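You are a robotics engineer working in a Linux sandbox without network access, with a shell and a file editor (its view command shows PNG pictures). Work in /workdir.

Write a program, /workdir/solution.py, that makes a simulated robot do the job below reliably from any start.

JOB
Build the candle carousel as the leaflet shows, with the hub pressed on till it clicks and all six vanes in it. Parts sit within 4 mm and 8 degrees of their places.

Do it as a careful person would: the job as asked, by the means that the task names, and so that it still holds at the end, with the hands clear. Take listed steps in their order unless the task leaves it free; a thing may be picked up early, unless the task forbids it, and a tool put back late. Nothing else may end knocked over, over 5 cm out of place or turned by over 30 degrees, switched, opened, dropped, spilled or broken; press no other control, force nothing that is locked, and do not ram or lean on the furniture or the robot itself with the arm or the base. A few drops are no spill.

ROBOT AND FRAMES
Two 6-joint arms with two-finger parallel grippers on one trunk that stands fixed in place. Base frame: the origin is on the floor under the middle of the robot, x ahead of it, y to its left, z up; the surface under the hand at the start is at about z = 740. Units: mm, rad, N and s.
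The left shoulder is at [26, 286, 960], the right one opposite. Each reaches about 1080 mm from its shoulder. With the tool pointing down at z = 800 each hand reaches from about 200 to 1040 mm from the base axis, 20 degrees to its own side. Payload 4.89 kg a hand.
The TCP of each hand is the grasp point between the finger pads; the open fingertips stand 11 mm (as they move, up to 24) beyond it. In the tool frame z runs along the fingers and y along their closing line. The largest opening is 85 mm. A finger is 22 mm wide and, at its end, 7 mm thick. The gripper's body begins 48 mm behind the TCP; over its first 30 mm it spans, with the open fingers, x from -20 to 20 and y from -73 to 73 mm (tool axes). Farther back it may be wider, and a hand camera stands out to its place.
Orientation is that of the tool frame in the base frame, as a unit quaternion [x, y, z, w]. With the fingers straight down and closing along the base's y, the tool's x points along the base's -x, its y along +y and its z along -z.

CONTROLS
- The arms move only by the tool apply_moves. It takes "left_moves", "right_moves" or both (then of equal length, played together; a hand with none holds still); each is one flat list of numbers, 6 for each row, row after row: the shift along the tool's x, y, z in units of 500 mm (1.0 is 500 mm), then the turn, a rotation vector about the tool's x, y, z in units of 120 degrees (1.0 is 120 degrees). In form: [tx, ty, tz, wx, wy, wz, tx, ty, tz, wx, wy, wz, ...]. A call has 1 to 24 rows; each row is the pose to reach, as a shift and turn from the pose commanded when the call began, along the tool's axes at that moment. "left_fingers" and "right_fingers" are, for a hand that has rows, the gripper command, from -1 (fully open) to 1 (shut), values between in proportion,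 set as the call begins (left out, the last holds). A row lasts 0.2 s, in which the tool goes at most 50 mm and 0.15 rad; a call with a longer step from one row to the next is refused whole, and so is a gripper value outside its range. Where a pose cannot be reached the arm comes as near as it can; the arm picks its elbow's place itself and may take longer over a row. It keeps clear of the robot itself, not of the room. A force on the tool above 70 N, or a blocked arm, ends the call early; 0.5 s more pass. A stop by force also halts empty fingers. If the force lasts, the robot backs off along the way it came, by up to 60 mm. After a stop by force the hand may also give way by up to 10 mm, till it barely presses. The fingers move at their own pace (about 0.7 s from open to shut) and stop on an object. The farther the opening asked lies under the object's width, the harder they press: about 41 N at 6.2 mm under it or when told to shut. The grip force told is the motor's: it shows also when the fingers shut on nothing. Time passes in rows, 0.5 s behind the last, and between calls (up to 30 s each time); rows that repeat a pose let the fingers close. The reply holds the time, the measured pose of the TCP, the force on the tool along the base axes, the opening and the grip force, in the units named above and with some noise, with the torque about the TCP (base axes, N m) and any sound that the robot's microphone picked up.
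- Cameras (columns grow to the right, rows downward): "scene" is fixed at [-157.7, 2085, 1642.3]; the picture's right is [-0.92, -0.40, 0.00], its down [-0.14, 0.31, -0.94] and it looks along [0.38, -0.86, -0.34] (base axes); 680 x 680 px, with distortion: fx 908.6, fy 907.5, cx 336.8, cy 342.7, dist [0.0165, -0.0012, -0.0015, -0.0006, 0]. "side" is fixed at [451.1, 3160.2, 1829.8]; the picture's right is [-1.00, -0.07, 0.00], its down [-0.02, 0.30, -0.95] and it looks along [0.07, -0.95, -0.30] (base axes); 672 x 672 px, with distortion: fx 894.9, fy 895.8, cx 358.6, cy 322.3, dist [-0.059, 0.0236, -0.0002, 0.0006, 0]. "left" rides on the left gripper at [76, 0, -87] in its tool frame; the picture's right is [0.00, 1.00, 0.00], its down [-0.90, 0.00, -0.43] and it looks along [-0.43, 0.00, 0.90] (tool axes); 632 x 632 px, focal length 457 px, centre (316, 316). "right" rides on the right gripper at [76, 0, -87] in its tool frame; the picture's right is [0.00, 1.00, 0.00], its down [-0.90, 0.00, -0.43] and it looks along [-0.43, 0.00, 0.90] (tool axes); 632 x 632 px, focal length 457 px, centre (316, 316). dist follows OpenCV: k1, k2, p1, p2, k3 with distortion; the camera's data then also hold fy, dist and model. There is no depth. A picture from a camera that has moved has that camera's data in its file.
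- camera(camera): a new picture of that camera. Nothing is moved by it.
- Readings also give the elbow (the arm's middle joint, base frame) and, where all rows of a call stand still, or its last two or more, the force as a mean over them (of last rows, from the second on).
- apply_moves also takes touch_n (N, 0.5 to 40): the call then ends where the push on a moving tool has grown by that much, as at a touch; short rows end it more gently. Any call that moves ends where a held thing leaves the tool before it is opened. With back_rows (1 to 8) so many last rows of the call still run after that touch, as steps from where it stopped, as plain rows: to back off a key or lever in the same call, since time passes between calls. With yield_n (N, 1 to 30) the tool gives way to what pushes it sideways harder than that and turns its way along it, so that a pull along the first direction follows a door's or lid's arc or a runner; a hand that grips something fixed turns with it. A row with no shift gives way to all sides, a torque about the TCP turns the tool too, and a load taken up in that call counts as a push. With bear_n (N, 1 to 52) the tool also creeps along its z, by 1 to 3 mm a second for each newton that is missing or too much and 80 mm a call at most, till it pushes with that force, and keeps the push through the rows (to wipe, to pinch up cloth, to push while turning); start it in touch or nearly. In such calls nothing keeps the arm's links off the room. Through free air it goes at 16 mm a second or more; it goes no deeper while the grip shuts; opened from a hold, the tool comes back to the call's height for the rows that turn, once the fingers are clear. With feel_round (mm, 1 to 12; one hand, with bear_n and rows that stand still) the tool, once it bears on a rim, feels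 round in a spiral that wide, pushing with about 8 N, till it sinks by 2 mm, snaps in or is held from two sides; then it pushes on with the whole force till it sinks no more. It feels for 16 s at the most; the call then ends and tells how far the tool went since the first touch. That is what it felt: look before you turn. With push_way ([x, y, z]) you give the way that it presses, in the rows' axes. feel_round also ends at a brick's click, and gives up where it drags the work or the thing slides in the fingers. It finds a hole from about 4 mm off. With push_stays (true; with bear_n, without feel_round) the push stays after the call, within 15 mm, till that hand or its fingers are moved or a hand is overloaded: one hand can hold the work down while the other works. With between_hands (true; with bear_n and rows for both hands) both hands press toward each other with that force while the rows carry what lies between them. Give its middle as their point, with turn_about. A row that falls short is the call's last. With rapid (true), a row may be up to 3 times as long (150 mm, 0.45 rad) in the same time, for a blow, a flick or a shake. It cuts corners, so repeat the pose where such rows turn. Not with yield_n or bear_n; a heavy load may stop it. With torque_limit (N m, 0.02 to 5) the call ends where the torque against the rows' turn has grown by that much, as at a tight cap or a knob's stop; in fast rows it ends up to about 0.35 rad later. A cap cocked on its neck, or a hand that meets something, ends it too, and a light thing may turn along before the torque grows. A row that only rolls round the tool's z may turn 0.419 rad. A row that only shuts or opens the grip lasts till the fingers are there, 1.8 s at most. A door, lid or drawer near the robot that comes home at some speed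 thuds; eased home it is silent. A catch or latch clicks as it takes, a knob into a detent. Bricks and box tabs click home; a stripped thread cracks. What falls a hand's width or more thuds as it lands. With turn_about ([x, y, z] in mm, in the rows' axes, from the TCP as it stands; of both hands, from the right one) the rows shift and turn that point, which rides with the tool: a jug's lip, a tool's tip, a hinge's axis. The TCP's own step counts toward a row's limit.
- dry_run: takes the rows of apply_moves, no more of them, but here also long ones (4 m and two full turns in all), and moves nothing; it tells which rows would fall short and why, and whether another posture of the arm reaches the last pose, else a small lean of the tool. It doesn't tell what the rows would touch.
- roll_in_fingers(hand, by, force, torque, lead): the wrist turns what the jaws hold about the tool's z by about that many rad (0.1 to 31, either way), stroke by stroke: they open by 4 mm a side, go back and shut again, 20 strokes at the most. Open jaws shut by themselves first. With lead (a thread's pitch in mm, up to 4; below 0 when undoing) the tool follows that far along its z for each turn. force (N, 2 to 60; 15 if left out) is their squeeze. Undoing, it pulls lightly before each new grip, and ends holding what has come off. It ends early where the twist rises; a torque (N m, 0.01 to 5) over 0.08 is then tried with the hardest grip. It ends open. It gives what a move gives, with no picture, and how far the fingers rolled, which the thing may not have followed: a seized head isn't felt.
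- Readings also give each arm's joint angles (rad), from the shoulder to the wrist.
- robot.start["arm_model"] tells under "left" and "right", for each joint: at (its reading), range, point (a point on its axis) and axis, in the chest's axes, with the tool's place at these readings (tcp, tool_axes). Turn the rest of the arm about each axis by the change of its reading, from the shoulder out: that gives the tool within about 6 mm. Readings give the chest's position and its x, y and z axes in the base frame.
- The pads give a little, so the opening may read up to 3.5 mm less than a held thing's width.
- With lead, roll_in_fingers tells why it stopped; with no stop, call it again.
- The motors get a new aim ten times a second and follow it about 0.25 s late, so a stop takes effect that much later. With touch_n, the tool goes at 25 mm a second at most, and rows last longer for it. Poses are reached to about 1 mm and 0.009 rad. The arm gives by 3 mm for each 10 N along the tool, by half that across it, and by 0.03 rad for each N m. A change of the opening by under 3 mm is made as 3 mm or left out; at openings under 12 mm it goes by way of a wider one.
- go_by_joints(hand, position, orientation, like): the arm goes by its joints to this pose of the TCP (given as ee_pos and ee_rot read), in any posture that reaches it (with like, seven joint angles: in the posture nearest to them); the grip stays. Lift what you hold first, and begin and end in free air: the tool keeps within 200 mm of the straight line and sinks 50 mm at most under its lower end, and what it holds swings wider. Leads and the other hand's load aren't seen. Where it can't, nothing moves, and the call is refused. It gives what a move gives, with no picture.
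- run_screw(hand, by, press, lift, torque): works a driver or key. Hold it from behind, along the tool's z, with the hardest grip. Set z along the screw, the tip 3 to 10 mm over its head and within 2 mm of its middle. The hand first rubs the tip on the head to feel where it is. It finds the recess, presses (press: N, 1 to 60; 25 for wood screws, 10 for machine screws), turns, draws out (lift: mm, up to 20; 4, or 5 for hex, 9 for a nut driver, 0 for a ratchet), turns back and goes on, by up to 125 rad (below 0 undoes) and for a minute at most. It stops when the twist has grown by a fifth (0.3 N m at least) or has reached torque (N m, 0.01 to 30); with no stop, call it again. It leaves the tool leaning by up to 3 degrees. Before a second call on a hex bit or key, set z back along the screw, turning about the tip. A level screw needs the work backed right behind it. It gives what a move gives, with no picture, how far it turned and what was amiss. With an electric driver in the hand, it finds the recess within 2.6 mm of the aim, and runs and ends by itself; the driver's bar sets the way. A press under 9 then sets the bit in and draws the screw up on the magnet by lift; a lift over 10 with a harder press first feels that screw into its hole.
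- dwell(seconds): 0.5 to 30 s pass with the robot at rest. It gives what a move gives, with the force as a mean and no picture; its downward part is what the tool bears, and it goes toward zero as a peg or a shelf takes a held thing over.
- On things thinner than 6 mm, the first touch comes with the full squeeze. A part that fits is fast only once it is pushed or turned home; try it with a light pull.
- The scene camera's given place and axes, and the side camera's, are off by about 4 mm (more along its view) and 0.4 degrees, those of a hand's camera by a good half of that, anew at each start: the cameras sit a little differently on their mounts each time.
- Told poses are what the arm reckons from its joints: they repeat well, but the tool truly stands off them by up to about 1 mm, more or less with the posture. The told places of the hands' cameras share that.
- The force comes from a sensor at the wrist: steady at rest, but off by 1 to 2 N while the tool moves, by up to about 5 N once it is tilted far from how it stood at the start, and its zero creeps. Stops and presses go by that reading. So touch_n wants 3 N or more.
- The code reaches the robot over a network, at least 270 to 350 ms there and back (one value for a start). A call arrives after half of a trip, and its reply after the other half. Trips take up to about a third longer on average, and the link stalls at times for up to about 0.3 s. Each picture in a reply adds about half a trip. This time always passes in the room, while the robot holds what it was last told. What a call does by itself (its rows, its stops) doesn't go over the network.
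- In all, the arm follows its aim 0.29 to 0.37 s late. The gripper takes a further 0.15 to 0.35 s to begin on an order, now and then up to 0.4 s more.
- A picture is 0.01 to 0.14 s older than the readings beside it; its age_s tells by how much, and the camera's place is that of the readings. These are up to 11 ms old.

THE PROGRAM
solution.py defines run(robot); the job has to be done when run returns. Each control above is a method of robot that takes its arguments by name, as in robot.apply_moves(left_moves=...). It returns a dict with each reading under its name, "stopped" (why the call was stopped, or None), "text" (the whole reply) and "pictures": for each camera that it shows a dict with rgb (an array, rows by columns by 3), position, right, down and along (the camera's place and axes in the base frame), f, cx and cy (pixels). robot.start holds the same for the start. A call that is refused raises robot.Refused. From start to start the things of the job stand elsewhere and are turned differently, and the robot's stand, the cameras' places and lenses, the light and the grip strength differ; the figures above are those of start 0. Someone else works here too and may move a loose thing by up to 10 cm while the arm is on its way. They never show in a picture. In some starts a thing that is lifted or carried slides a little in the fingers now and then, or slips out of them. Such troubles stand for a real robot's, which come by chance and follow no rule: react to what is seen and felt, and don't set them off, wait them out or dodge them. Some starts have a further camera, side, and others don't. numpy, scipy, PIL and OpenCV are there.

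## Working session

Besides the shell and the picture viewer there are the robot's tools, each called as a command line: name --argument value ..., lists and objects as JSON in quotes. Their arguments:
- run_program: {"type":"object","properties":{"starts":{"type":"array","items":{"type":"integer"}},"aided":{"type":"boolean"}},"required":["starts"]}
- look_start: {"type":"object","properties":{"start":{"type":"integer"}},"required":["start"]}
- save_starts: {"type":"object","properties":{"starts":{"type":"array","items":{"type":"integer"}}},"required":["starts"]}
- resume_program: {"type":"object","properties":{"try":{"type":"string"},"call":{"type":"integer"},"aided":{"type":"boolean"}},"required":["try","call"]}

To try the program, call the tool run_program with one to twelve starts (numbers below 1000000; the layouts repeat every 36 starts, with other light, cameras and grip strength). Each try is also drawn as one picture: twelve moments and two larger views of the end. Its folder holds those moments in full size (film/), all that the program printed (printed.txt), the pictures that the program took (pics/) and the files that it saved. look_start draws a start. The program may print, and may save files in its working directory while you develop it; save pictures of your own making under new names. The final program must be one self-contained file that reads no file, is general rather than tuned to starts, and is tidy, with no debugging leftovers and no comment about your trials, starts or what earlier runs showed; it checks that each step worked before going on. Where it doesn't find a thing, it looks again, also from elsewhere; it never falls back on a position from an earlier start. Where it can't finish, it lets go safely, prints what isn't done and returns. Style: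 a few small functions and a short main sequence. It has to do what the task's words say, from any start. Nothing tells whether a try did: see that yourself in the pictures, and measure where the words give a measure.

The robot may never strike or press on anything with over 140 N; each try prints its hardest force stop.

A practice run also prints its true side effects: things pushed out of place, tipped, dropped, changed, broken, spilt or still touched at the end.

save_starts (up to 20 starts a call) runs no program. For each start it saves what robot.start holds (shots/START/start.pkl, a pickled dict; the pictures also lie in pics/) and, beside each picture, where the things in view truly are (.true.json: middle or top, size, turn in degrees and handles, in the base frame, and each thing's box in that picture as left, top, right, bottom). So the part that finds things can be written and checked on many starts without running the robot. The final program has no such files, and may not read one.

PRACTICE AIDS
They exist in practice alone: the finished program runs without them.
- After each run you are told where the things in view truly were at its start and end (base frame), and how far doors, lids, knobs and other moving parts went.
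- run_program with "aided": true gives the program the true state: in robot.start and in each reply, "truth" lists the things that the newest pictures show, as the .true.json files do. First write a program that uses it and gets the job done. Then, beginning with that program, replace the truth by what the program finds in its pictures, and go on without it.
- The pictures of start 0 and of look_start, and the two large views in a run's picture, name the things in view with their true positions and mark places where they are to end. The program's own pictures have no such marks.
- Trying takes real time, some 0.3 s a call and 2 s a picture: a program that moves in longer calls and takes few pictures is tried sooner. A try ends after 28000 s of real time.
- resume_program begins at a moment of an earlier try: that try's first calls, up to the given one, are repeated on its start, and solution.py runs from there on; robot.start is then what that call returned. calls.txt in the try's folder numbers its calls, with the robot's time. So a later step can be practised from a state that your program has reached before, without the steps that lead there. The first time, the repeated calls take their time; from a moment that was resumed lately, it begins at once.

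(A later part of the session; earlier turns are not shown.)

```bash
cd /workdir && cat opt.json && wc -l src/*.py && cat src/e_robot.py src/f_plan.py
```

```text
{"troubles": 16, "stop": "vane", "drops": {"100": [["tree", 1, 0], ["candle", 2, 0]], "101": [["snowman", 1, 0], ["post", 1, 0]], "102": [["tree", 2, 2], ["hub", 1, 0]], "103": [["turntable", 1, 3], ["candle", 1, 3]], "104": [["snowman", 1, 3], ["post", 3, 3]], "105": [["candle", 4, 0], ["hub", 1, 4]], "106": [["post", 4, 0], ["yoke", 1, 4]], "107": [["tree", 1, 4], ["post", 2, 5]], "108": [["turntable", 1, 0], ["candle", 3, 5]], "109": [["snowman", 1, 1], ["hub", 1, 2]], "110": [["candle", 1, 0], ["post", 2, 0]], "127": [["tree", 1, 0], ["tree", 3, 1]]}}   78 src/a_geom.py
  205 src/b_shapes.py
  229 src/c_vision.py
  210 src/d_search.py
  154 src/e_robot.py
  280 src/f_plan.py
  371 src/g_work.py
 1527 total
# ---------------------------------------------------------------- the arms

DOWN = turn("y", 180)
PAN_AXIS = np.array([60.0, -420, 960])
LOWEST, HIGHEST = np.array([[-100, -60, 14, -75, -65, -170, 35], [100, 105, 158, 75, 65, 170, 235]])


class Trouble(Exception):
    """A step went otherwise than planned."""


class Hand:
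    """An arm with its gripper and camera. The left arm is the right one mirrored.

    A posture holds, in degrees: pan, shoulder, elbow, the tool's lean in and out of the arm's plane, and its roll.
    """

    def __init__(self, side):
        self.side, self.mirror = side, np.diag([1.0, -1 if side == "left" else 1, 1, 1])
        self.mount_error, self.load, self.load_gap, self.unrest = np.eye(4), None, 0, 0

    def read(self, reply):
        self.at = pose(reply[self.side + "_ee_pos"], Rotation.from_quat(reply[self.side + "_ee_rot"]).as_matrix())
        self.gap = reply[self.side + "_finger_gap"]

    @property
    def body(self):
        return [Thing("hand", self.at, shape) for shape in (gripper(round(self.gap)), HOUSING)]

    def downward(self, x, outward, z, yaw=0):
        """The pose with the fingers down, that far out on the hand's own side."""
        return self.mirror @ shift(x, -outward, z) @ turn("z", yaw) @ DOWN @ self.mirror

    def posture(self, at):
        at = self.mirror @ at @ self.mirror
        x, y, z = at[:3, 3] - 242 * at[:3, 2] - PAN_AXIS
        radius = np.sqrt(max(x * x + y * y - 134 ** 2, 1))
        pan = np.degrees(np.arctan2(y, x) - np.arctan2(134, radius))
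        axes = (turn("z", -pan) @ at)[:3, :3]
        lean = np.arctan2(-axes[0, 2], -axes[2, 2])
        out, up = radius - 100 * np.cos(lean), z + 100 * np.sin(lean)
        elbow = np.arccos(min(max((out ** 2 + up ** 2 - 425 ** 2 - 392 ** 2) / (2 * 425 * 392), -1), 1))
        shoulder = np.arctan2(out, up) - np.arctan2(392 * np.sin(elbow), 425 + 392 * np.cos(elbow))
        forward = np.array([np.cos(lean), 0, -np.sin(lean)]) @ axes
        aside, roll = np.arctan2(axes[1, 2], norm(axes[::2, 2])), np.arctan2(forward[1], -forward[0])
        return np.append(pan, np.degrees([shoulder, elbow, lean, aside, roll]))

    def chain(self, posture):
        """The poses of the elbow, the three wrist joints and the tool."""
        pan, shoulder, elbow, lean, aside, roll = posture
        links = [pose(PAN_AXIS) @ turn("z", pan) @ turn("y", shoulder) @ shift(z=425), turn("y", elbow) @ shift(z=392),
                 shift(y=134), turn("y", lean - shoulder - elbow) @ shift(100),
                 turn("x", aside) @ DOWN @ turn("z", roll) @ shift(z=242)]
        return self.mirror @ np.array(list(itertools.accumulate(links, np.matmul))) @ self.mirror

    def climb(self, at, height, aside=0):
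        """Two lists of tool poses that lead up to the height: straight while the arm reaches, then aside and drawn in."""
        rises = np.linspace(max(height - at[2, 3], 0), 0, 16)
        top = next((shift(z=z) @ at for z in rises if slack(self.posture(shift(z=z) @ at)) > 0), at)
        if top[2, 3] > height - 1:
            return line(at, top), [top]
        steps = [self.posture(top), [aside, 0, 0, 0, 0, 0], [0, (top[2, 3] - height) / 13, 0, 0, 0, 0]]
        return line(at, top), [top] + self.sweep(np.cumsum(steps, axis=0))

    def sweep(self, postures):
        """Tool poses a row apart while the joints go through the postures; it pauses at each of them."""
        poses = []
        for start, end in zip(postures, postures[1:]):
            rough = [self.chain(posture)[-1] for posture in np.linspace(start, end, 6)]
            count = int(5 * max(map(rows_between, rough, rough[1:])) + 0.99)
            poses += [self.chain(posture)[-1] for posture in np.linspace(start, end, count + 1)[1:]]
            poses += poses[-1:] * (count > 0)
        return poses or [self.chain(postures[-1])[-1]]


def slack(posture):
    """How many degrees the posture stays within the limits of the joints."""
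    angles = np.append(posture, posture[1] + posture[2] - posture[3])
    return min((angles - LOWEST).min(), (HIGHEST - angles).min())


def rows_between(start, end, step=45):
    move = untwist(inv(start) @ end)
    return max(norm(move[:3]) / step, norm(move[3:]) / 0.135)


def line(start, end, step=45):
    """Tool poses a row apart on the straight way to the end."""
    count, move = int(rows_between(start, end, step)) + 1, untwist(inv(start) @ end)
    return [start @ twist(move * (i + 1) / count) for i in range(count)]


def bridged(path):
    """The poses after the first, with more of them put in wherever a step is too long for a row."""
    return [at for start, end in zip(path, path[1:]) for at in (line(start, end) if rows_between(start, end) > 1.08 else [end])]


class Bench:
    """The robot, and what it knows of the things on the table."""

    def __init__(self, robot):
        self.robot, self.hands, self.things, self.clicked = robot, [Hand(side) for side in SIDES], [], False
        self.read(robot.start)

    def read(self, reply):
        self.reply = reply
        self.clicked |= bool(re.search("heard:.*(snap|click)", reply.get("text", "")))
        for hand in self.hands:
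            hand.read(reply)

    def other(self, hand):
        return self.hands[hand is self.hands[0]]

    def around(self, hand, *but):
        """What can be in the way of a hand or of its camera."""
        return [thing for thing in self.things if thing not in but] + self.other(hand).body

    def play(self, paths, gap=None, **options):
        """Runs the hands along their paths together. Returns why it was stopped, or None."""
        paths = {hand: bridged([hand.at] + path) for hand, path in paths.items()}
        done, count, stopped = 0, max(map(len, paths.values())), None
        while done < count and not stopped:
            moves = np.array([[untwist(inv(hand.at) @ at) for at in (path + path[-1:] * count)[done:count][:24]]
                              for hand, path in paths.items()])
            turns = norm(np.diff(moves[:, :, 3:], axis=1), axis=2).max(0)
            rows = 1 + np.argmax(np.append(turns, 1) > 0.147)
            for hand, move in zip(paths, moves / np.repeat([500, np.radians(120)], 3)):
                options[hand.side + "_moves"] = move[:rows].ravel().tolist()
                if gap is not None:
                    options[hand.side + "_fingers"] = float(np.clip(1 - 2 * gap / 85, -1, 1))
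            self.read(self.robot.apply_moves(**options))
            done, stopped = done + rows, self.reply["stopped"]
            if stopped and "touch_n" not in options:
                self.read(self.robot.dwell(seconds=1))
            self.check_loads()
        return stopped

    def check_loads(self):
        for hand in self.hands:
            if hand.load and hand.gap < 0.4 * hand.load_gap:
                lost, hand.load = hand.load, None
                self.things.remove(lost)
                raise Trouble(f"the {lost.kind} slipped out of the fingers")

    def move(self, hand, goal, gap=None, step=45, **options):
        """Goes straight to the goal."""
        return self.play({hand: line(hand.at, goal, step)}, gap, **options)

    def look(self, hand):
        view = View(self.robot.camera(camera=hand.side)["pictures"][hand.side], hand)
        hand.at = view.told @ inv(MOUNT)
        return view


# ---------------------------------------------------------------- planning

Grip = collections.namedtuple("Grip", "tool width cost")
Place = collections.namedtuple("Place", "holder local depth")
Reach = collections.namedtuple("Reach", "cost hand grip spin place")
Plan = collections.namedtuple("Plan", "pick put meeting")
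BERTH, ROOMY, TIGHT, MOST_COST = 20.0, 10.0, 1.5, 40
SPARE_GAP, PICK_RISE, BACK_OFF, HUB_STEP = 14, 60, 55, 30


def grips(at, width, depths, pitches=(0, -15, 15, -22, 22, -30, 30, -45, 45, -60), yaws=(0,), cost=0.0):
    """Grips that close along the y axis of the pose and come from above it, the fingertips a depth beyond it."""
    return [Grip(at @ turn("z", yaw) @ turn("y", pitch) @ DOWN @ shift(z=depth - fingertip(width)), width,
                 cost + abs(pitch) / 10 + (depths[0] - depth) / 2 + 3 * ((pitch > 20) if yaw < 180 else (pitch < -20)))
            for pitch in pitches for yaw in yaws for depth in depths]


def peg_grips(roll):
    """Grips across the peg of a vane that is rolled over by about this angle."""
    cos = np.cos(np.radians(roll))
    at = turn("x", -roll) @ shift(0, np.sign(roll) * (14.5 + 6 * abs(cos)), -12 * cos) @ turn("z", 90)
    return grips(at, 8, [4, 2.5, 1], [0], (0, 180))


def side_grips(*spots):
    """Grips across a round part that lies on its side; each spot is a height along it and its width there."""
    return [grip for rank, (z, width) in enumerate(spots)
            for grip in grips(shift(z=z), width, [5, 2], [-60, -75, 75, 90, 105, -105, 120], cost=3 * rank - 6)]


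def end_grips(length):
    return [grip for x in (0, -6, 6) for grip in grips(shift(x, 0, length / 2) @ turn("x", 90), length, [5], [0], cost=15)]


GRIPS = {
    "base": grips(shift(80, 0, 38), 20, [6], [0, -15, 15], (0, 90, 180, 270)),
    "turntable": grips(shift(z=140), 12, [14]) + grips(shift(z=70), 12, [12], [-45, -60], cost=4),
    "snowman": grips(shift(z=50), 19, [9, 6]),
    "tree": grips(shift(z=33), 24, [7, 4]),
    "candle": grips(shift(z=48), 14, [14]) + grips(shift(z=45), 14, [-1], [-45, 45, -60], cost=8),
    "post": grips(shift(z=121), 18, [13]) + grips(shift(z=72), 16, [12, 0], [-45, -60], cost=4),
    "yoke": grips(shift(32, 0, 6), 24, [4.5, 2, -1], [0, -15, 15, -30, 30], (0, 180)),
    "hub": grips(shift(z=9), 58, [7, 4, 1], [0, -15, 15, -30, 30]),
    "vane": [grip for yaw, cost in ((0, 0), (180, 4))
             for grip in grips(shift(17.5, 0, 6), 12, [4.5, 2, -1], [0, -15, 15, -30, 30, -45, 45], [yaw], cost)],
}
# Grips on a fallen vane that leave its arm free for the other hand.
PASSING_GRIPS = sum(map(peg_grips, [*range(-126, -35, 15), *range(62, 138, 15)]), []) + [
    grip for roll in (-90, 90)
    for grip in grips(shift(-7, 0, -1) @ turn("x", -roll), 27, [4, 2.5, 1], [0, -10, 10, -25, 25], (0, 180), 2)]
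# Grips that only serve to move a fallen part into the open.
LIFTING_GRIPS = {
    "turntable": side_grips((70, 12), (100, 12)),
    "snowman": side_grips((27, 26), (8, 22)) + end_grips(64),
    "tree": side_grips((10, 26), (33, 26)) + end_grips(63),
    "candle": side_grips((35, 14), (8, 14), (55, 14)) + end_grips(69),
    "post": side_grips((72, 16), (20, 18), (122, 18)),
    "vane": PASSING_GRIPS + [grip for roll in (-90, 90, 180) for grip in grips(
        shift(20, 0, 6) @ turn("x", -roll), 12, [4, 2, 0, -2], [0, -15, 15, -30, 30, -45, 45], (0, 180))],
}
SPINS = {kind: around({"base": 4, "yoke": 4, "vane": 1}.get(kind, 24), 0) for kind in GRIPS}


def seat(place):
    return place.holder.at @ place.local if place.holder else place.local


def free_places(kind, things):
    name, seats, depth = SEATS[kind]
    places = [Place(holder, at, depth) for holder in of_kind(things, name) for at in seats]
    return [place for place in places if not any(thing.done and offset(thing.at, seat(place)) < 10 for thing in things)]


def sits_in(part, place):
    error, period = inv(seat(place)) @ part.at, {"yoke": 90, "vane": 360}.get(part.kind, 1)
    yaw = (heading(error[:, 0]) + period / 2) % period - period / 2
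    return norm(error[:3, 3]) < 3.5 and angle(error[:3, 2], UP) < 6 and abs(yaw) < 7


class Room:
    """What a hand must keep clear of: a floor, and points all over the things."""

    def __init__(self, things, floor=TABLE + 0.7):
        self.points, self.floor = np.vstack([thing.points for thing in things]), floor

    def distance(self, shape, at, cap):
        corners = apply(at, shape.corners)
        near = self.points[self.points[:, 2] > corners[:, 2].min() - cap]
        near = near[((near > corners.min(0) - cap) & (near < corners.max(0) + cap)).all(1)]
        return shape.distance(apply(inv(at), near)).min(initial=cap) if corners[:, 2].min() > self.floor else 0

    def clearance(self, hand, at, gap, cap=ROOMY):
        """How near a hand at the pose, or its wrist, comes to anything, up to the cap."""
        wrist = hand.chain(hand.posture(at))[1:4, :3, 3]
        high = self.points[self.points[:, 2] > wrist[:, 2].min() - 65 - cap]
        return min(self.distance(gripper(round(gap)), at, cap), self.distance(HOUSING, at, cap + 3) - 3,
                   norm(high[:, None] - wrist, axis=2).min(initial=1e3) - 65)


def route(hand, goal, gap, things):
    """Tool poses to the goal: up as far as it takes to be clear of everything, across, and down."""
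    room, routes = Room(things, TABLE + 40), []

    def margin(path):
        loads = [room.distance(crate(hand.load.shape), at @ hand.load.local, BERTH) for at in path if hand.load]
        return min(loads + [room.clearance(hand, at, gap, BERTH) for at in path])

    def climb(at, height):
        return max((hand.climb(at, height, aside) for aside in (0, -5, 5)), key=lambda way: margin(way[1][1:] or [at]))

    for height in min(hand.at[2, 3], goal[2, 3]) + np.array([0, 40, 80, 120, 150, 180, 220, 270, 330]):
        (up, out), (down, back) = climb(hand.at, height), climb(goal, height)
        across = out + hand.sweep([hand.posture(out[-1]), hand.posture(back[-1])]) + back[::-1]
        routes.append((margin(across), up + across + down[-2::-1] + [goal]))
        if routes[-1][0] > BERTH - 1:
            break
    return max(routes, key=lambda each: each[0])[1]


def strain(hand, at, further):
    """What it costs the arm to stand at the pose and to go on to a further one; infinite if it can't.

    An empty hand keeps a reserve, since a part never sits in the fingers quite as planned.
    After failures chance has a share in the cost, so that another way gets tried.
    """
    first, second = hand.posture(at), hand.posture(further)
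    elbow = min(first[2], second[2])
    spare = min(slack(first), slack(second)) + 4 if hand.load else min(slack(first) - 4, slack(second) - 4, elbow - 24)
    if spare < 0 or abs(first - second).max() > 60:
        return np.inf
    return max(0, 40 - elbow) / 5 + abs(first[5]) / 60 + norm(first[3:5]) / 30 + hand.unrest * random.random()


def best_reach(hand, grip, goals, room, rise, limit=MOST_COST):
    """The cheapest way, under the limit, to come down with this grip on one of the goals (pose, spin, place)."""
    best, tools = None, [at @ spin @ grip.tool for at, spin, _ in goals]
    costs = [strain(hand, tool, shift(z=rise) @ tool) for tool in tools]
    for i in np.argsort(costs):
        cost, clearance = costs[i], ROOMY
        for z in np.r_[np.linspace(0, rise, 5), rise + np.arange(30, 160, 30)]:
            if cost < limit:
                clearance = min(clearance, room.clearance(hand, shift(z=z) @ tools[i], grip.width + SPARE_GAP))
                cost = costs[i] + (ROOMY - clearance) ** 2 / 8 if clearance > TIGHT else np.inf
        if cost < limit:
            best, limit = Reach(cost, hand, grip, *goals[i][1:]), cost
    return best


def hover_height(part, place):
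    return 105 if part.kind == "hub" else place.depth + 25


def best_pick(hand, grip, part, room, limit=MOST_COST):
    return best_reach(hand, grip, [(part.at, spin, None) for spin in SPINS[part.kind]], room, PICK_RISE, limit)


def best_put(hand, grip, part, places, room, limit=MOST_COST):
    goals = [(seat(place), spin, place) for place in places for spin in SPINS[part.kind]]
    return best_reach(hand, grip, goals, room, hover_height(part, places[0]), limit)


def plan_direct(part, places, hands, things):
    """The cheapest way for one hand to bring the part to one of the places, or None."""
    best, limit = None, MOST_COST
    room, others = Room(things), Room([thing for thing in things if thing is not part])
    for grip, hand in itertools.product(sorted(GRIPS[part.kind], key=lambda grip: grip.cost), hands):
        pick = grip.cost < limit and best_pick(hand, grip, part, room, limit - grip.cost)
        put = pick and best_put(hand, grip, part, places, others, limit - grip.cost - pick.cost)
        if put:
            best, limit = Plan(pick, put, None), grip.cost + pick.cost + put.cost
    return best


def meeting(pick, put, things):
    """A pose for a part at which it can go from the one grip to the other, or None."""
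    giver = Room([Thing("hand", pick.grip.tool @ shift(z=z), shape)
                  for shape in (gripper(pick.grip.width + SPARE_GAP), gripper(pick.grip.width), HOUSING) for z in (0, -20)], -np.inf)
    if any(giver.distance(shape, put.grip.tool @ shift(z=z), 5) < 2.5
           for shape in (gripper(put.grip.width + SPARE_GAP), gripper(put.grip.width), HOUSING) for z in (0, -20)):
        return None
    left, right = (reach.grip.tool[:3, 2] for reach in sorted((pick, put), key=lambda reach: reach.hand.side))
    across, up = unit(right - left), -unit(right + left)
    facing, (base,) = pose(axes=np.array([np.cross(across, up), across, up])), of_kind(things, "base")
    poses = [shift(x, y, 1040) @ turn("z", yaw) @ facing for x in (560, 660) for y in (-200, 0, 200) for yaw in (-20, 0, 20)]
    costs = [sum(strain(reach.hand, at @ reach.grip.tool, at @ reach.grip.tool @ shift(z=-BACK_OFF)) for reach in (pick, put))
             + 2 * (norm((at - base.at)[:2, 3]) < 200) for at in poses]
    return poses[np.argmin(costs)] if min(costs) < MOST_COST else None


def plan_hand_over(part, places, hands, things):
    """The cheapest way for one hand to pick a vane up and for the other to put it in, or None."""
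    room, others, pairs = Room(things), Room([thing for thing in things if thing is not part]), []
    for giver, taker in (hands, hands[::-1]):
        picks = list(filter(None, (best_pick(giver, grip, part, room) for grip in GRIPS["vane"] + PASSING_GRIPS)))
        puts = picks and filter(None, (best_put(taker, grip, part, places, others) for grip in GRIPS["vane"]))
        pairs += itertools.product(picks, puts)
    for pick, put in sorted(pairs, key=lambda pair: sum(reach.cost + reach.grip.cost for reach in pair))[:150]:
        at = meeting(pick, put, things)
        if at is not None:
            return Plan(pick, put, at)
    return None


def plan_next(parts, hands, things):
    """One of the parts and a plan for it, or None. Fallen parts go first, and far places are filled first."""
    for part in sorted(parts, key=lambda thing: (thing.at[2, 2] > 0.8) + hands[0].unrest * random.random()):
        places = free_places(part.kind, things)
        if part.kind != "vane":
            places = sorted(places, key=lambda place: norm((seat(place)[:3, 3] - PAN_AXIS)[:2]))[-1:]
        plan = places and plan_direct(part, places, hands, things)
        if places and not plan and part.kind == "vane":
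            plan = plan_hand_over(part, places, hands, things)
        if plan:
            return part, places, plan
    return None


@contextlib.contextmanager
def turned(hub, degrees):
    before, hub.at = hub.at, hub.at @ turn("z", degrees)
    yield
    hub.at = before


def plan_turn(vanes, hands, things):
    """A vane in the hub, a grip on it and a turn that brings a free socket nearer to where a vane can go in."""
    hub, = of_kind(things, "hub")
    for way, steps in ((way, steps) for steps in range(1, 7) for way in (HUB_STEP, -HUB_STEP)):
        with turned(hub, way * steps):
            if not plan_next(vanes, hands, things):
                continue
        found, room, further = [], Room(things), hub.at @ turn("z", way) @ inv(hub.at)
        with turned(hub, way):
            later = Room(things)
        for vane, hand, grip in itertools.product(riders(hub, things), hands, GRIPS["vane"]):
            tool = vane.at @ grip.tool
            start = strain(hand, tool, further @ tool) < np.inf and best_pick(hand, grip, vane, room)
            end = start and best_pick(hand, grip, Thing("vane", further @ vane.at), later)
            if end:
                found.append((grip.cost + start.cost + end.cost, vane, start, way))
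        if found:
            return min(found, key=lambda each: each[0])[1:]
    return None


def plan_lift(parts, hands, things):
    """One of the parts and the cheapest way to pick it up at all, or None."""
    room = Room(things)
    found = [(part, reach) for part in parts for hand in hands
             for grip in GRIPS[part.kind] + LIFTING_GRIPS.get(part.kind, [])
             if (reach := best_pick(hand, grip, part, room))]
    return min(found, key=lambda each: each[1].cost + each[1].grip.cost, default=None)


def spare_spot(hand, things):
    """A point on the table, well within the hand's reach, where there is the most room."""
    spots = np.array(list(itertools.product(range(600, 821, 20), range(-460, 461, 20))))
    spots = spots[norm(spots - apply(hand.mirror, PAN_AXIS)[:2], axis=1) < 800]
    space = cKDTree(np.vstack([thing.points for thing in things])[:, :2]).query(spots)[0]
    return np.append(spots[np.argmax(np.minimum(space, 120) - norm(spots - (680, 0), axis=1) / 20)], TABLE)


def plan_put(hand, places, things):
    """The cheapest way to bring the held part to one of the places, or None."""
    return best_put(hand, Grip(inv(hand.load.local), hand.gap, 0), hand.load, places, Room(things))


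def plan_set_down(hand, spot, hands, things):
    """A way to put the held part on the spot, if possible so that it can go into its place from there; or None."""
    kind, fallback = hand.load.kind, None
    for at, yaws in stances(kind):
        places = [Place(None, pose(spot) @ yaw @ at, 15) for yaw in around(12 if len(yaws) > 1 else 1, 0)]
        reaches = filter(None, (plan_put(hand, [place], things) for place in places))
        for reach in sorted(reaches, key=lambda reach: reach.cost)[:8]:
            part, fallback = Thing(kind, seat(reach.place)), fallback or reach
            if plan_next([part], hands, things + [part]):
                return reach
    return fallback
```

```bash
cd /workdir && cat src/g_work.py
```

```text
# ---------------------------------------------------------------- looking around

SURVEY = [(500, 150, 0), (500, 450, 0), (780, 450, 0), (780, 150, 0), (720, 220, 90), (720, 480, 90)]
SURVEY_HEIGHT, PARKED, FARTHEST_BASE = 1085, (420, 560, 1100), 880
# How far a fit may move a thing, in mm and degrees.
RESTING, SEATED = (3, 3, 0.7, 1, 1, 4), (0.7, 0.7, 1.5, 1.5, 1.5, 3)
GRIPPED, SLID = (1.5, 1.5, 0.05, 1, 3, 1), (1, 1, 3, 1, 5, 1)
HOLDING = {"base": (2, 2, 0.3, 0.1, 0.1, 1), "turntable": (1.5, 1.5, 0.3, 0.3, 0.3, 6), "hub": (2, 2, 0.3, 1, 1, 6)}


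def travel(bench, hand, goal, gap=None):
    stopped = bench.play({hand: route(hand, goal, gap or hand.gap, bench.around(hand, hand.load))}, gap)
    if not stopped and offset(hand.at, goal) > 4:
        stopped = bench.move(hand, goal)
    if stopped or offset(hand.at, goal) > 4:
        raise Trouble(f"the {hand.side} hand did not arrive ({stopped})")


def park(bench, hand):
    if offset(hand.at, hand.downward(*PARKED)) > 10:
        travel(bench, hand, hand.downward(*PARKED))


def survey(bench, variant):
    """Pictures of the whole table from both hands; each variant takes them from other spots."""
    views, aside = [], (variant > 0) * apply(turn("z", 137 * variant), (45, 0, 0))
    bench.play({hand: sum(hand.climb(hand.at, SURVEY_HEIGHT), []) for hand in bench.hands})
    for x, outward, yaw in SURVEY:
        spot = x + aside[0], outward + aside[1] / 2, SURVEY_HEIGHT, yaw + aside[1] / 2
        bench.play({hand: hand.sweep([hand.posture(hand.at), hand.posture(hand.downward(*spot))])
                    for hand in bench.hands}, 85)
        views += [bench.look(hand) for hand in bench.hands]
    return views


def look_around(bench, variant, afresh=False):
    """Forgets the things that are no longer where they were, or all loose ones, and looks for those that are missing."""
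    views, things = survey(bench, variant), bench.things
    if not things:
        take_stock(["leaflet"], views, things, FAR_SIDE)
        landmarks = list(things)
        take_stock(["base", "rack", "tray", "yoke"], views, landmarks)
        calibrate(bench.hands, landmarks[len(things):], views)
    for thing in list(things):
        doubted = afresh and not thing.done and thing.kind not in ("leaflet", "base")
        if thing in things and (doubted or not is_there(thing, views, things)):
            for lost in [thing] + riders(thing, things):
                things.remove(lost)
    take_stock(list(KINDS)[1:], views, things)
    for part in (part for kind in SEATS for part in of_kind(things, kind) if not part.done):
        for place in free_places(part.kind, things):
            if sits_in(part, place) and (place.holder.done or place.holder.kind == "base"):
                part.pass_to(place.holder)
                part.done = True


def check_on(bench, thing, view, spread, frame=None):
    """Fits a thing anew in a close view; a hub in plain view is tried at other turns too, as it spins freely.

    A part that was put in stays where it was if too little of it shows.
    """
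    before, others = thing.at, bench.around(view.hand, thing)
    yaws = (0, 20, -20) if thing.kind == "hub" and not view.hand.load and not riders(thing, others) else (0,)
    if refit(thing, [before @ turn("z", yaw) for yaw in yaws], [view], others, spread, frame) < SURE:
        thing.at = before
        if not (thing.done and is_there(thing, [view], others)):
            raise Trouble(f"the {thing.kind} is not where it was")


def measure_load(bench, view):
    """Finds how the part sits in the fingers. Its distance from the camera is kept, unless it has slid or swung."""
    part, pads = view.hand.load, view.hand.at @ shift(z=14)
    others, before = bench.around(view.hand, part), part.at
    sight = apply(inv(pads), part.centre) - apply(inv(pads), view.camera[:3, 3])
    settle(part, [view], others, GRIPPED, pads @ turn("y", heading(sight[::-2])))
    steady = part.match > 0.42 and offset(part.at @ inv(before) @ pads, pads) < 2.2
    fits = [(part.match + (0.05 if steady else -0.03), part.at)]
    for swing, slide in itertools.product((0, 10, -10, 20, -20, 32, -32, 45, -45, 70, -70), (0, 6)):
        part.at = shift(z=-slide) @ pads @ turn("y", swing) @ inv(pads) @ before
        settle(part, [view], others, SLID, pads, reach=16)
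        fits.append((part.match - abs(swing) / 300, part.at))
        if steady or part.match > 0.63:
            break
    match, part.at = max(fits, key=lambda each: each[0])
    if match < 0.25:
        part.at = before
        raise Trouble(f"the {part.kind} does not show in the fingers")


# ---------------------------------------------------------------- handling

# Where to aim on one try after another, off the place as it was seen.
NUDGES = [(0, 0), (-0.8, 0), (0.8, 0), (0, 0), (0, 0.8), (0, -0.8), (-1.6, 0), (1.6, 0), (0, 0)]


def in_slot(part):
    return isinstance(part.holder, Thing) and part.holder.kind in ("rack", "tray")


def move_in(bench, part, reach, approach):
    """Looks at the part from where the hand hovers and moves the open fingers around it, along the approach.

    A part that stands in a slot is taken square to the slot, or its peg would jam there.
    """
    hand = reach.hand
    check_on(bench, part, bench.look(hand), RESTING)
    if in_slot(part):
        peg = (TABLE + 15 - part.at[2, 3]) * UP
        part.at = pose(apply(part.at, peg)) @ turn("z", heading(part.at[:, 0])) @ pose(-peg)
    tool = part.at @ reach.spin @ reach.grip.tool
    start = pose(0.8 * approach) @ tool
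    bench.play({hand: line(hand.at, start) + line(start, tool)}, touch_n=5)
    if offset(hand.at, tool) > 3:
        bench.move(hand, start)
        raise Trouble(f"the fingers met something on their way to the {part.kind}")


def grasp(bench, part, reach, approach):
    hand, grip = reach.hand, reach.grip
    move_in(bench, part, reach, approach)
    bench.move(hand, hand.at, gap=0)
    if not -4.5 < hand.gap - grip.width < min(3 + hand.unrest / 2, 8):
        bench.move(hand, hand.at, gap=grip.width + SPARE_GAP)
        bench.move(hand, pose(approach) @ hand.at)
        raise Trouble(f"the fingers did not shut on the {part.kind}")
    part.holder, part.local = hand, inv(reach.spin @ grip.tool)
    hand.load, hand.load_gap = part, hand.gap


def let_go(bench, hand):
    hand.load.pass_to(None)
    hand.load = None
    bench.move(hand, hand.at, gap=hand.gap + SPARE_GAP)
    bench.move(hand, shift(z=PICK_RISE) @ hand.at)


def hover_over(bench, part, reach):
    park(bench, bench.other(reach.hand))
    travel(bench, reach.hand, shift(z=PICK_RISE) @ part.at @ reach.spin @ reach.grip.tool, reach.grip.width + SPARE_GAP)


def pick_up(bench, part, reach):
    """Grips the part and lifts it. If its rack or tray comes along, both are put down again."""
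    hand, holder = reach.hand, in_slot(part) and part.holder
    hover_over(bench, part, reach)
    grasp(bench, part, reach, PICK_RISE * UP)
    start = hand.at
    bench.move(hand, shift(z=PICK_RISE) @ start, step=20)
    view = bench.look(hand)
    if holder and not is_there(holder, [view], bench.things):
        bench.move(hand, start, touch_n=6)
        let_go(bench, hand)
        raise Trouble(f"the {part.kind} sticks in its slot")
    measure_load(bench, view)


def turn_hub(bench, vane, reach, degrees):
    """Turns the hub with the fingers loosely astride one of its vanes."""
    hand, hub = reach.hand, vane.holder
    hover_over(bench, vane, reach)
    move_in(bench, vane, reach, PICK_RISE * UP)
    bench.move(hand, hand.at, gap=reach.grip.width + 3)
    astride = inv(hub.at) @ hand.at
    bench.play({hand: [hub.at @ turn("z", yaw) @ astride for yaw in np.linspace(0, degrees, 12)]}, touch_n=6)
    hub.holder.at = hub.holder.at @ turn("z", heading((inv(hub.at) @ hand.at @ inv(astride))[:, 0]))
    bench.move(hand, hand.at, gap=reach.grip.width + SPARE_GAP)
    bench.move(hand, shift(z=PICK_RISE) @ hand.at)
    view = bench.look(hand)
    follow_spin(hub.holder, [view], bench.things, 25)
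    check_on(bench, hub, view, HOLDING["hub"], hub.at)
    check_on(bench, vane, view, RESTING)


def hand_over(bench, part, plan):
    giver, taker, grip = plan.pick.hand, plan.put.hand, plan.put.grip
    travel(bench, giver, plan.meeting @ inv(part.local))
    measure_load(bench, bench.look(giver))
    back = -BACK_OFF * (part.at @ grip.tool)[:3, 2]
    travel(bench, taker, pose(back) @ part.at @ grip.tool, grip.width + SPARE_GAP)
    giver.load_gap = 0
    grasp(bench, part, plan.put, back)
    giver.load = None
    bench.move(giver, giver.at, gap=plan.pick.grip.width + SPARE_GAP)
    bench.move(giver, giver.at @ shift(z=-2 * BACK_OFF))
    park(bench, giver)
    measure_load(bench, bench.look(taker))


def carry(bench, reach):
    """Brings the held part over its place."""
    travel(bench, reach.hand, shift(z=hover_height(reach.hand.load, reach.place)) @ seating(reach))


def seating(reach):
    """The pose of the tool in which the part that it holds is in its place."""
    return seat(reach.place) @ reach.spin @ inv(reach.hand.load.local)


def set_down(bench, hand):
    """Puts the held part on a free spot of the table."""
    park(bench, bench.other(hand))
    with contextlib.suppress(Trouble):
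        measure_load(bench, bench.look(hand))
    others = bench.around(hand, hand.load)
    spot = spare_spot(hand, others)
    if reach := plan_set_down(hand, spot, bench.hands, others):
        carry(bench, reach)
    else:
        tool = hand.downward(0, 0, 950)
        x, y, _ = spot - apply(tool @ hand.load.local, hand.load.shape.centre)
        travel(bench, hand, shift(x, y) @ tool)
    bench.move(hand, shift(z=TABLE - min(piece.points[:, 2].min() for piece in hand.body)) @ hand.at, touch_n=4)
    let_go(bench, hand)


def aim(bench, reach):
    """Looks at the held part and at its place. Returns the pose of the tool that seats it."""
    view, holder = bench.look(reach.hand), reach.place.holder
    measure_load(bench, view)
    check_on(bench, holder, view, HOLDING[holder.kind], holder.at)
    return seating(reach)


def lower_in(bench, reach, nudge):
    """Lowers the held part into its place, aiming anew on the way. Tells whether it got to the bottom."""
    hand, kind, tool, depth = reach.hand, reach.hand.load.kind, seating(reach), reach.place.depth
    for height in {"yoke": (48, 34, 18), "hub": (24, 19)}.get(kind, (depth + 8, depth + 3)):
        planned, tool = tool, pose(unit(tool[:3, :2].T * [1, 1, 0]).T @ nudge) @ aim(bench, reach)
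        if rows_between(planned, tool, 15) > 0.6:
            return False
        if bench.move(hand, shift(z=height) @ tool, step=45 if height > depth else 2.5, touch_n=5):
            return False
    tool = pose(unit(tool[:3, :2].T * [1, 1, 0]).T @ nudge) @ aim(bench, reach)
    bench.move(hand, shift(z=-3) @ tool, step=2.5, touch_n=5)
    return (hand.at - tool)[2, 3] < min(depth / 2, 5)


def put_in(bench, hand, places):
    part = hand.load
    for nudge in NUDGES:
        reach = plan_put(hand, places, bench.around(hand, part))
        if not reach:
            break
        carry(bench, reach)
        if lower_in(bench, reach, nudge):
            holder, at = reach.place.holder, reach.place.local @ reach.spin
            let_go(bench, hand)
            view, part.holder, part.local = bench.look(hand), holder, at
            check_on(bench, holder, view, HOLDING[holder.kind], holder.at)
            check_on(bench, part, view, SEATED, part.at)
            part.done = sits_in(part, reach.place)
            if part.done:
                return
            break
        rise = seat(reach.place)[2, 3] + hover_height(part, reach.place) - part.at[2, 3]
        bench.move(hand, shift(z=max(rise, 0)) @ hand.at, step=10)
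        measure_load(bench, bench.look(hand))
    raise Trouble(f"the {part.kind} did not go into its place")


def install(bench, kinds):
    """Puts one more part of these kinds in its place, or turns the hub toward where a vane can go in."""
    loose = [thing for thing in of_kind(bench.things, *kinds) if not thing.done]
    if found := plan_next(loose, bench.hands, bench.things):
        part, places, plan = found
        pick_up(bench, part, plan.pick)
        if plan.meeting is not None:
            hand_over(bench, part, plan)
        put_in(bench, plan.put.hand, places)
        for hand in bench.hands:
            hand.unrest = 0
    elif "vane" in kinds and (found := plan_turn(loose, bench.hands, bench.things)):
        turn_hub(bench, *found)
    elif found := plan_lift(loose, bench.hands, bench.things):
        pick_up(bench, *found)
        raise Trouble(f"the {found[0].kind} has to be moved into the open first")
    else:
        raise Trouble(f"no way was found to fetch a {kinds[-1]}")


def reach_for(bench, kind):
    """Brings a hand over the one thing of this kind. Returns the thing and the way to grip it."""
    found = plan_lift(of_kind(bench.things, kind), bench.hands, bench.things)
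    if not found:
        raise Trouble(f"no way was found to reach the {kind}")
    hover_over(bench, *found)
    return found


def draw_base_nearer(bench):
    """Slides the base a little toward the arms if its far side is out of their reach."""
    for base in of_kind(bench.things, "base"):
        toward = min(((apply(hand.mirror, PAN_AXIS) - base.centre) * [1, 1, 0] for hand in bench.hands), key=norm)
        if norm(toward) > FARTHEST_BASE and not riders(base, bench.things):
            room = Room([thing for thing in bench.things if thing is not base], -np.inf)
            ways = [pose(apply(turn("z", yaw), 42 * unit(toward))) for yaw in (0, 15, -15, 30, -30, 45, -45)]
            way = max(ways, key=lambda way: room.distance(base.shape, way @ base.at, ROOMY))
            reach = reach_for(bench, "base")[1]
            grasp(bench, base, reach, PICK_RISE * UP)
            bench.move(reach.hand, way @ reach.hand.at, step=4, touch_n=20)
            let_go(bench, reach.hand)
            bench.things.remove(base)
            look_around(bench, 1)


def press_hub_home(bench):
    """Presses on the middle of the hub with the shut fingertips, and listens for the click."""
    hub, reach = reach_for(bench, "hub")
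    hand = reach.hand
    check_on(bench, hub, bench.look(hand), RESTING)
    corners = apply(hand.at, gripper(0).corners)
    tip = corners[corners[:, 2] < corners[:, 2].min() + 1.5].mean(0)
    touch = pose(apply(hub.at, 18 * UP) - tip) @ hand.at
    bench.move(hand, shift(z=12) @ touch, gap=0)
    bench.move(hand, shift(z=-3) @ touch, step=2.5, touch_n=5)
    bench.play({hand: [hand.at] * 10}, bear_n=52, push_way=(-hand.at[2, :3]).tolist())
    bench.move(hand, shift(z=15) @ hand.at)
    bench.move(hand, shift(z=PICK_RISE) @ touch, gap=60)
    hub.at = hub.holder.at @ SEATS["hub"][1][0] @ turn("z", heading(hub.local[:, 0]))
    check_on(bench, hub, bench.look(hand), RESTING)
    if not bench.clicked:
        raise Trouble("the hub did not click")


# ---------------------------------------------------------------- the job

STEPS = [("turntable",), ("snowman", "tree"), ("candle",), ("post",), ("yoke",), ("hub",), ("vane",)]
MOST_TRIES = 6


def missing(bench, kinds=SEATS):
    """The parts of these kinds that are not in their places."""
    return [kind for kind in kinds
            for _ in range(KINDS[kind].count - sum(thing.done for thing in of_kind(bench.things, kind)))]


def free_hands(bench):
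    for hand in bench.hands:
        if hand.load:
            set_down(bench, hand)


def build(bench):
    draw_base_nearer(bench)
    for kinds in STEPS:
        if "vane" in kinds and not bench.clicked:
            press_hub_home(bench)
        while missing(bench, kinds):
            install(bench, kinds)


def run(robot):
    bench, tries = Bench(robot), collections.Counter()
    while tries[len(missing(bench))] < MOST_TRIES:
        try:
            tries[len(missing(bench))] += 1
            free_hands(bench)
            look_around(bench, sum(tries.values()) - 1, afresh=tries[len(missing(bench))] in (3, 5))
            if not missing(bench):
                break
            build(bench)
        except (Trouble, robot.Refused) as trouble:
            print("Trying again:", trouble)
            for hand in bench.hands:
                hand.unrest += 4
    with contextlib.suppress(Trouble, robot.Refused):
        free_hands(bench)
    for hand in bench.hands:
        with contextlib.suppress(Trouble, robot.Refused):
            park(bench, hand)
    print("Not in place: " + ", ".join(missing(bench)) if missing(bench) else "The carousel is built.")
```

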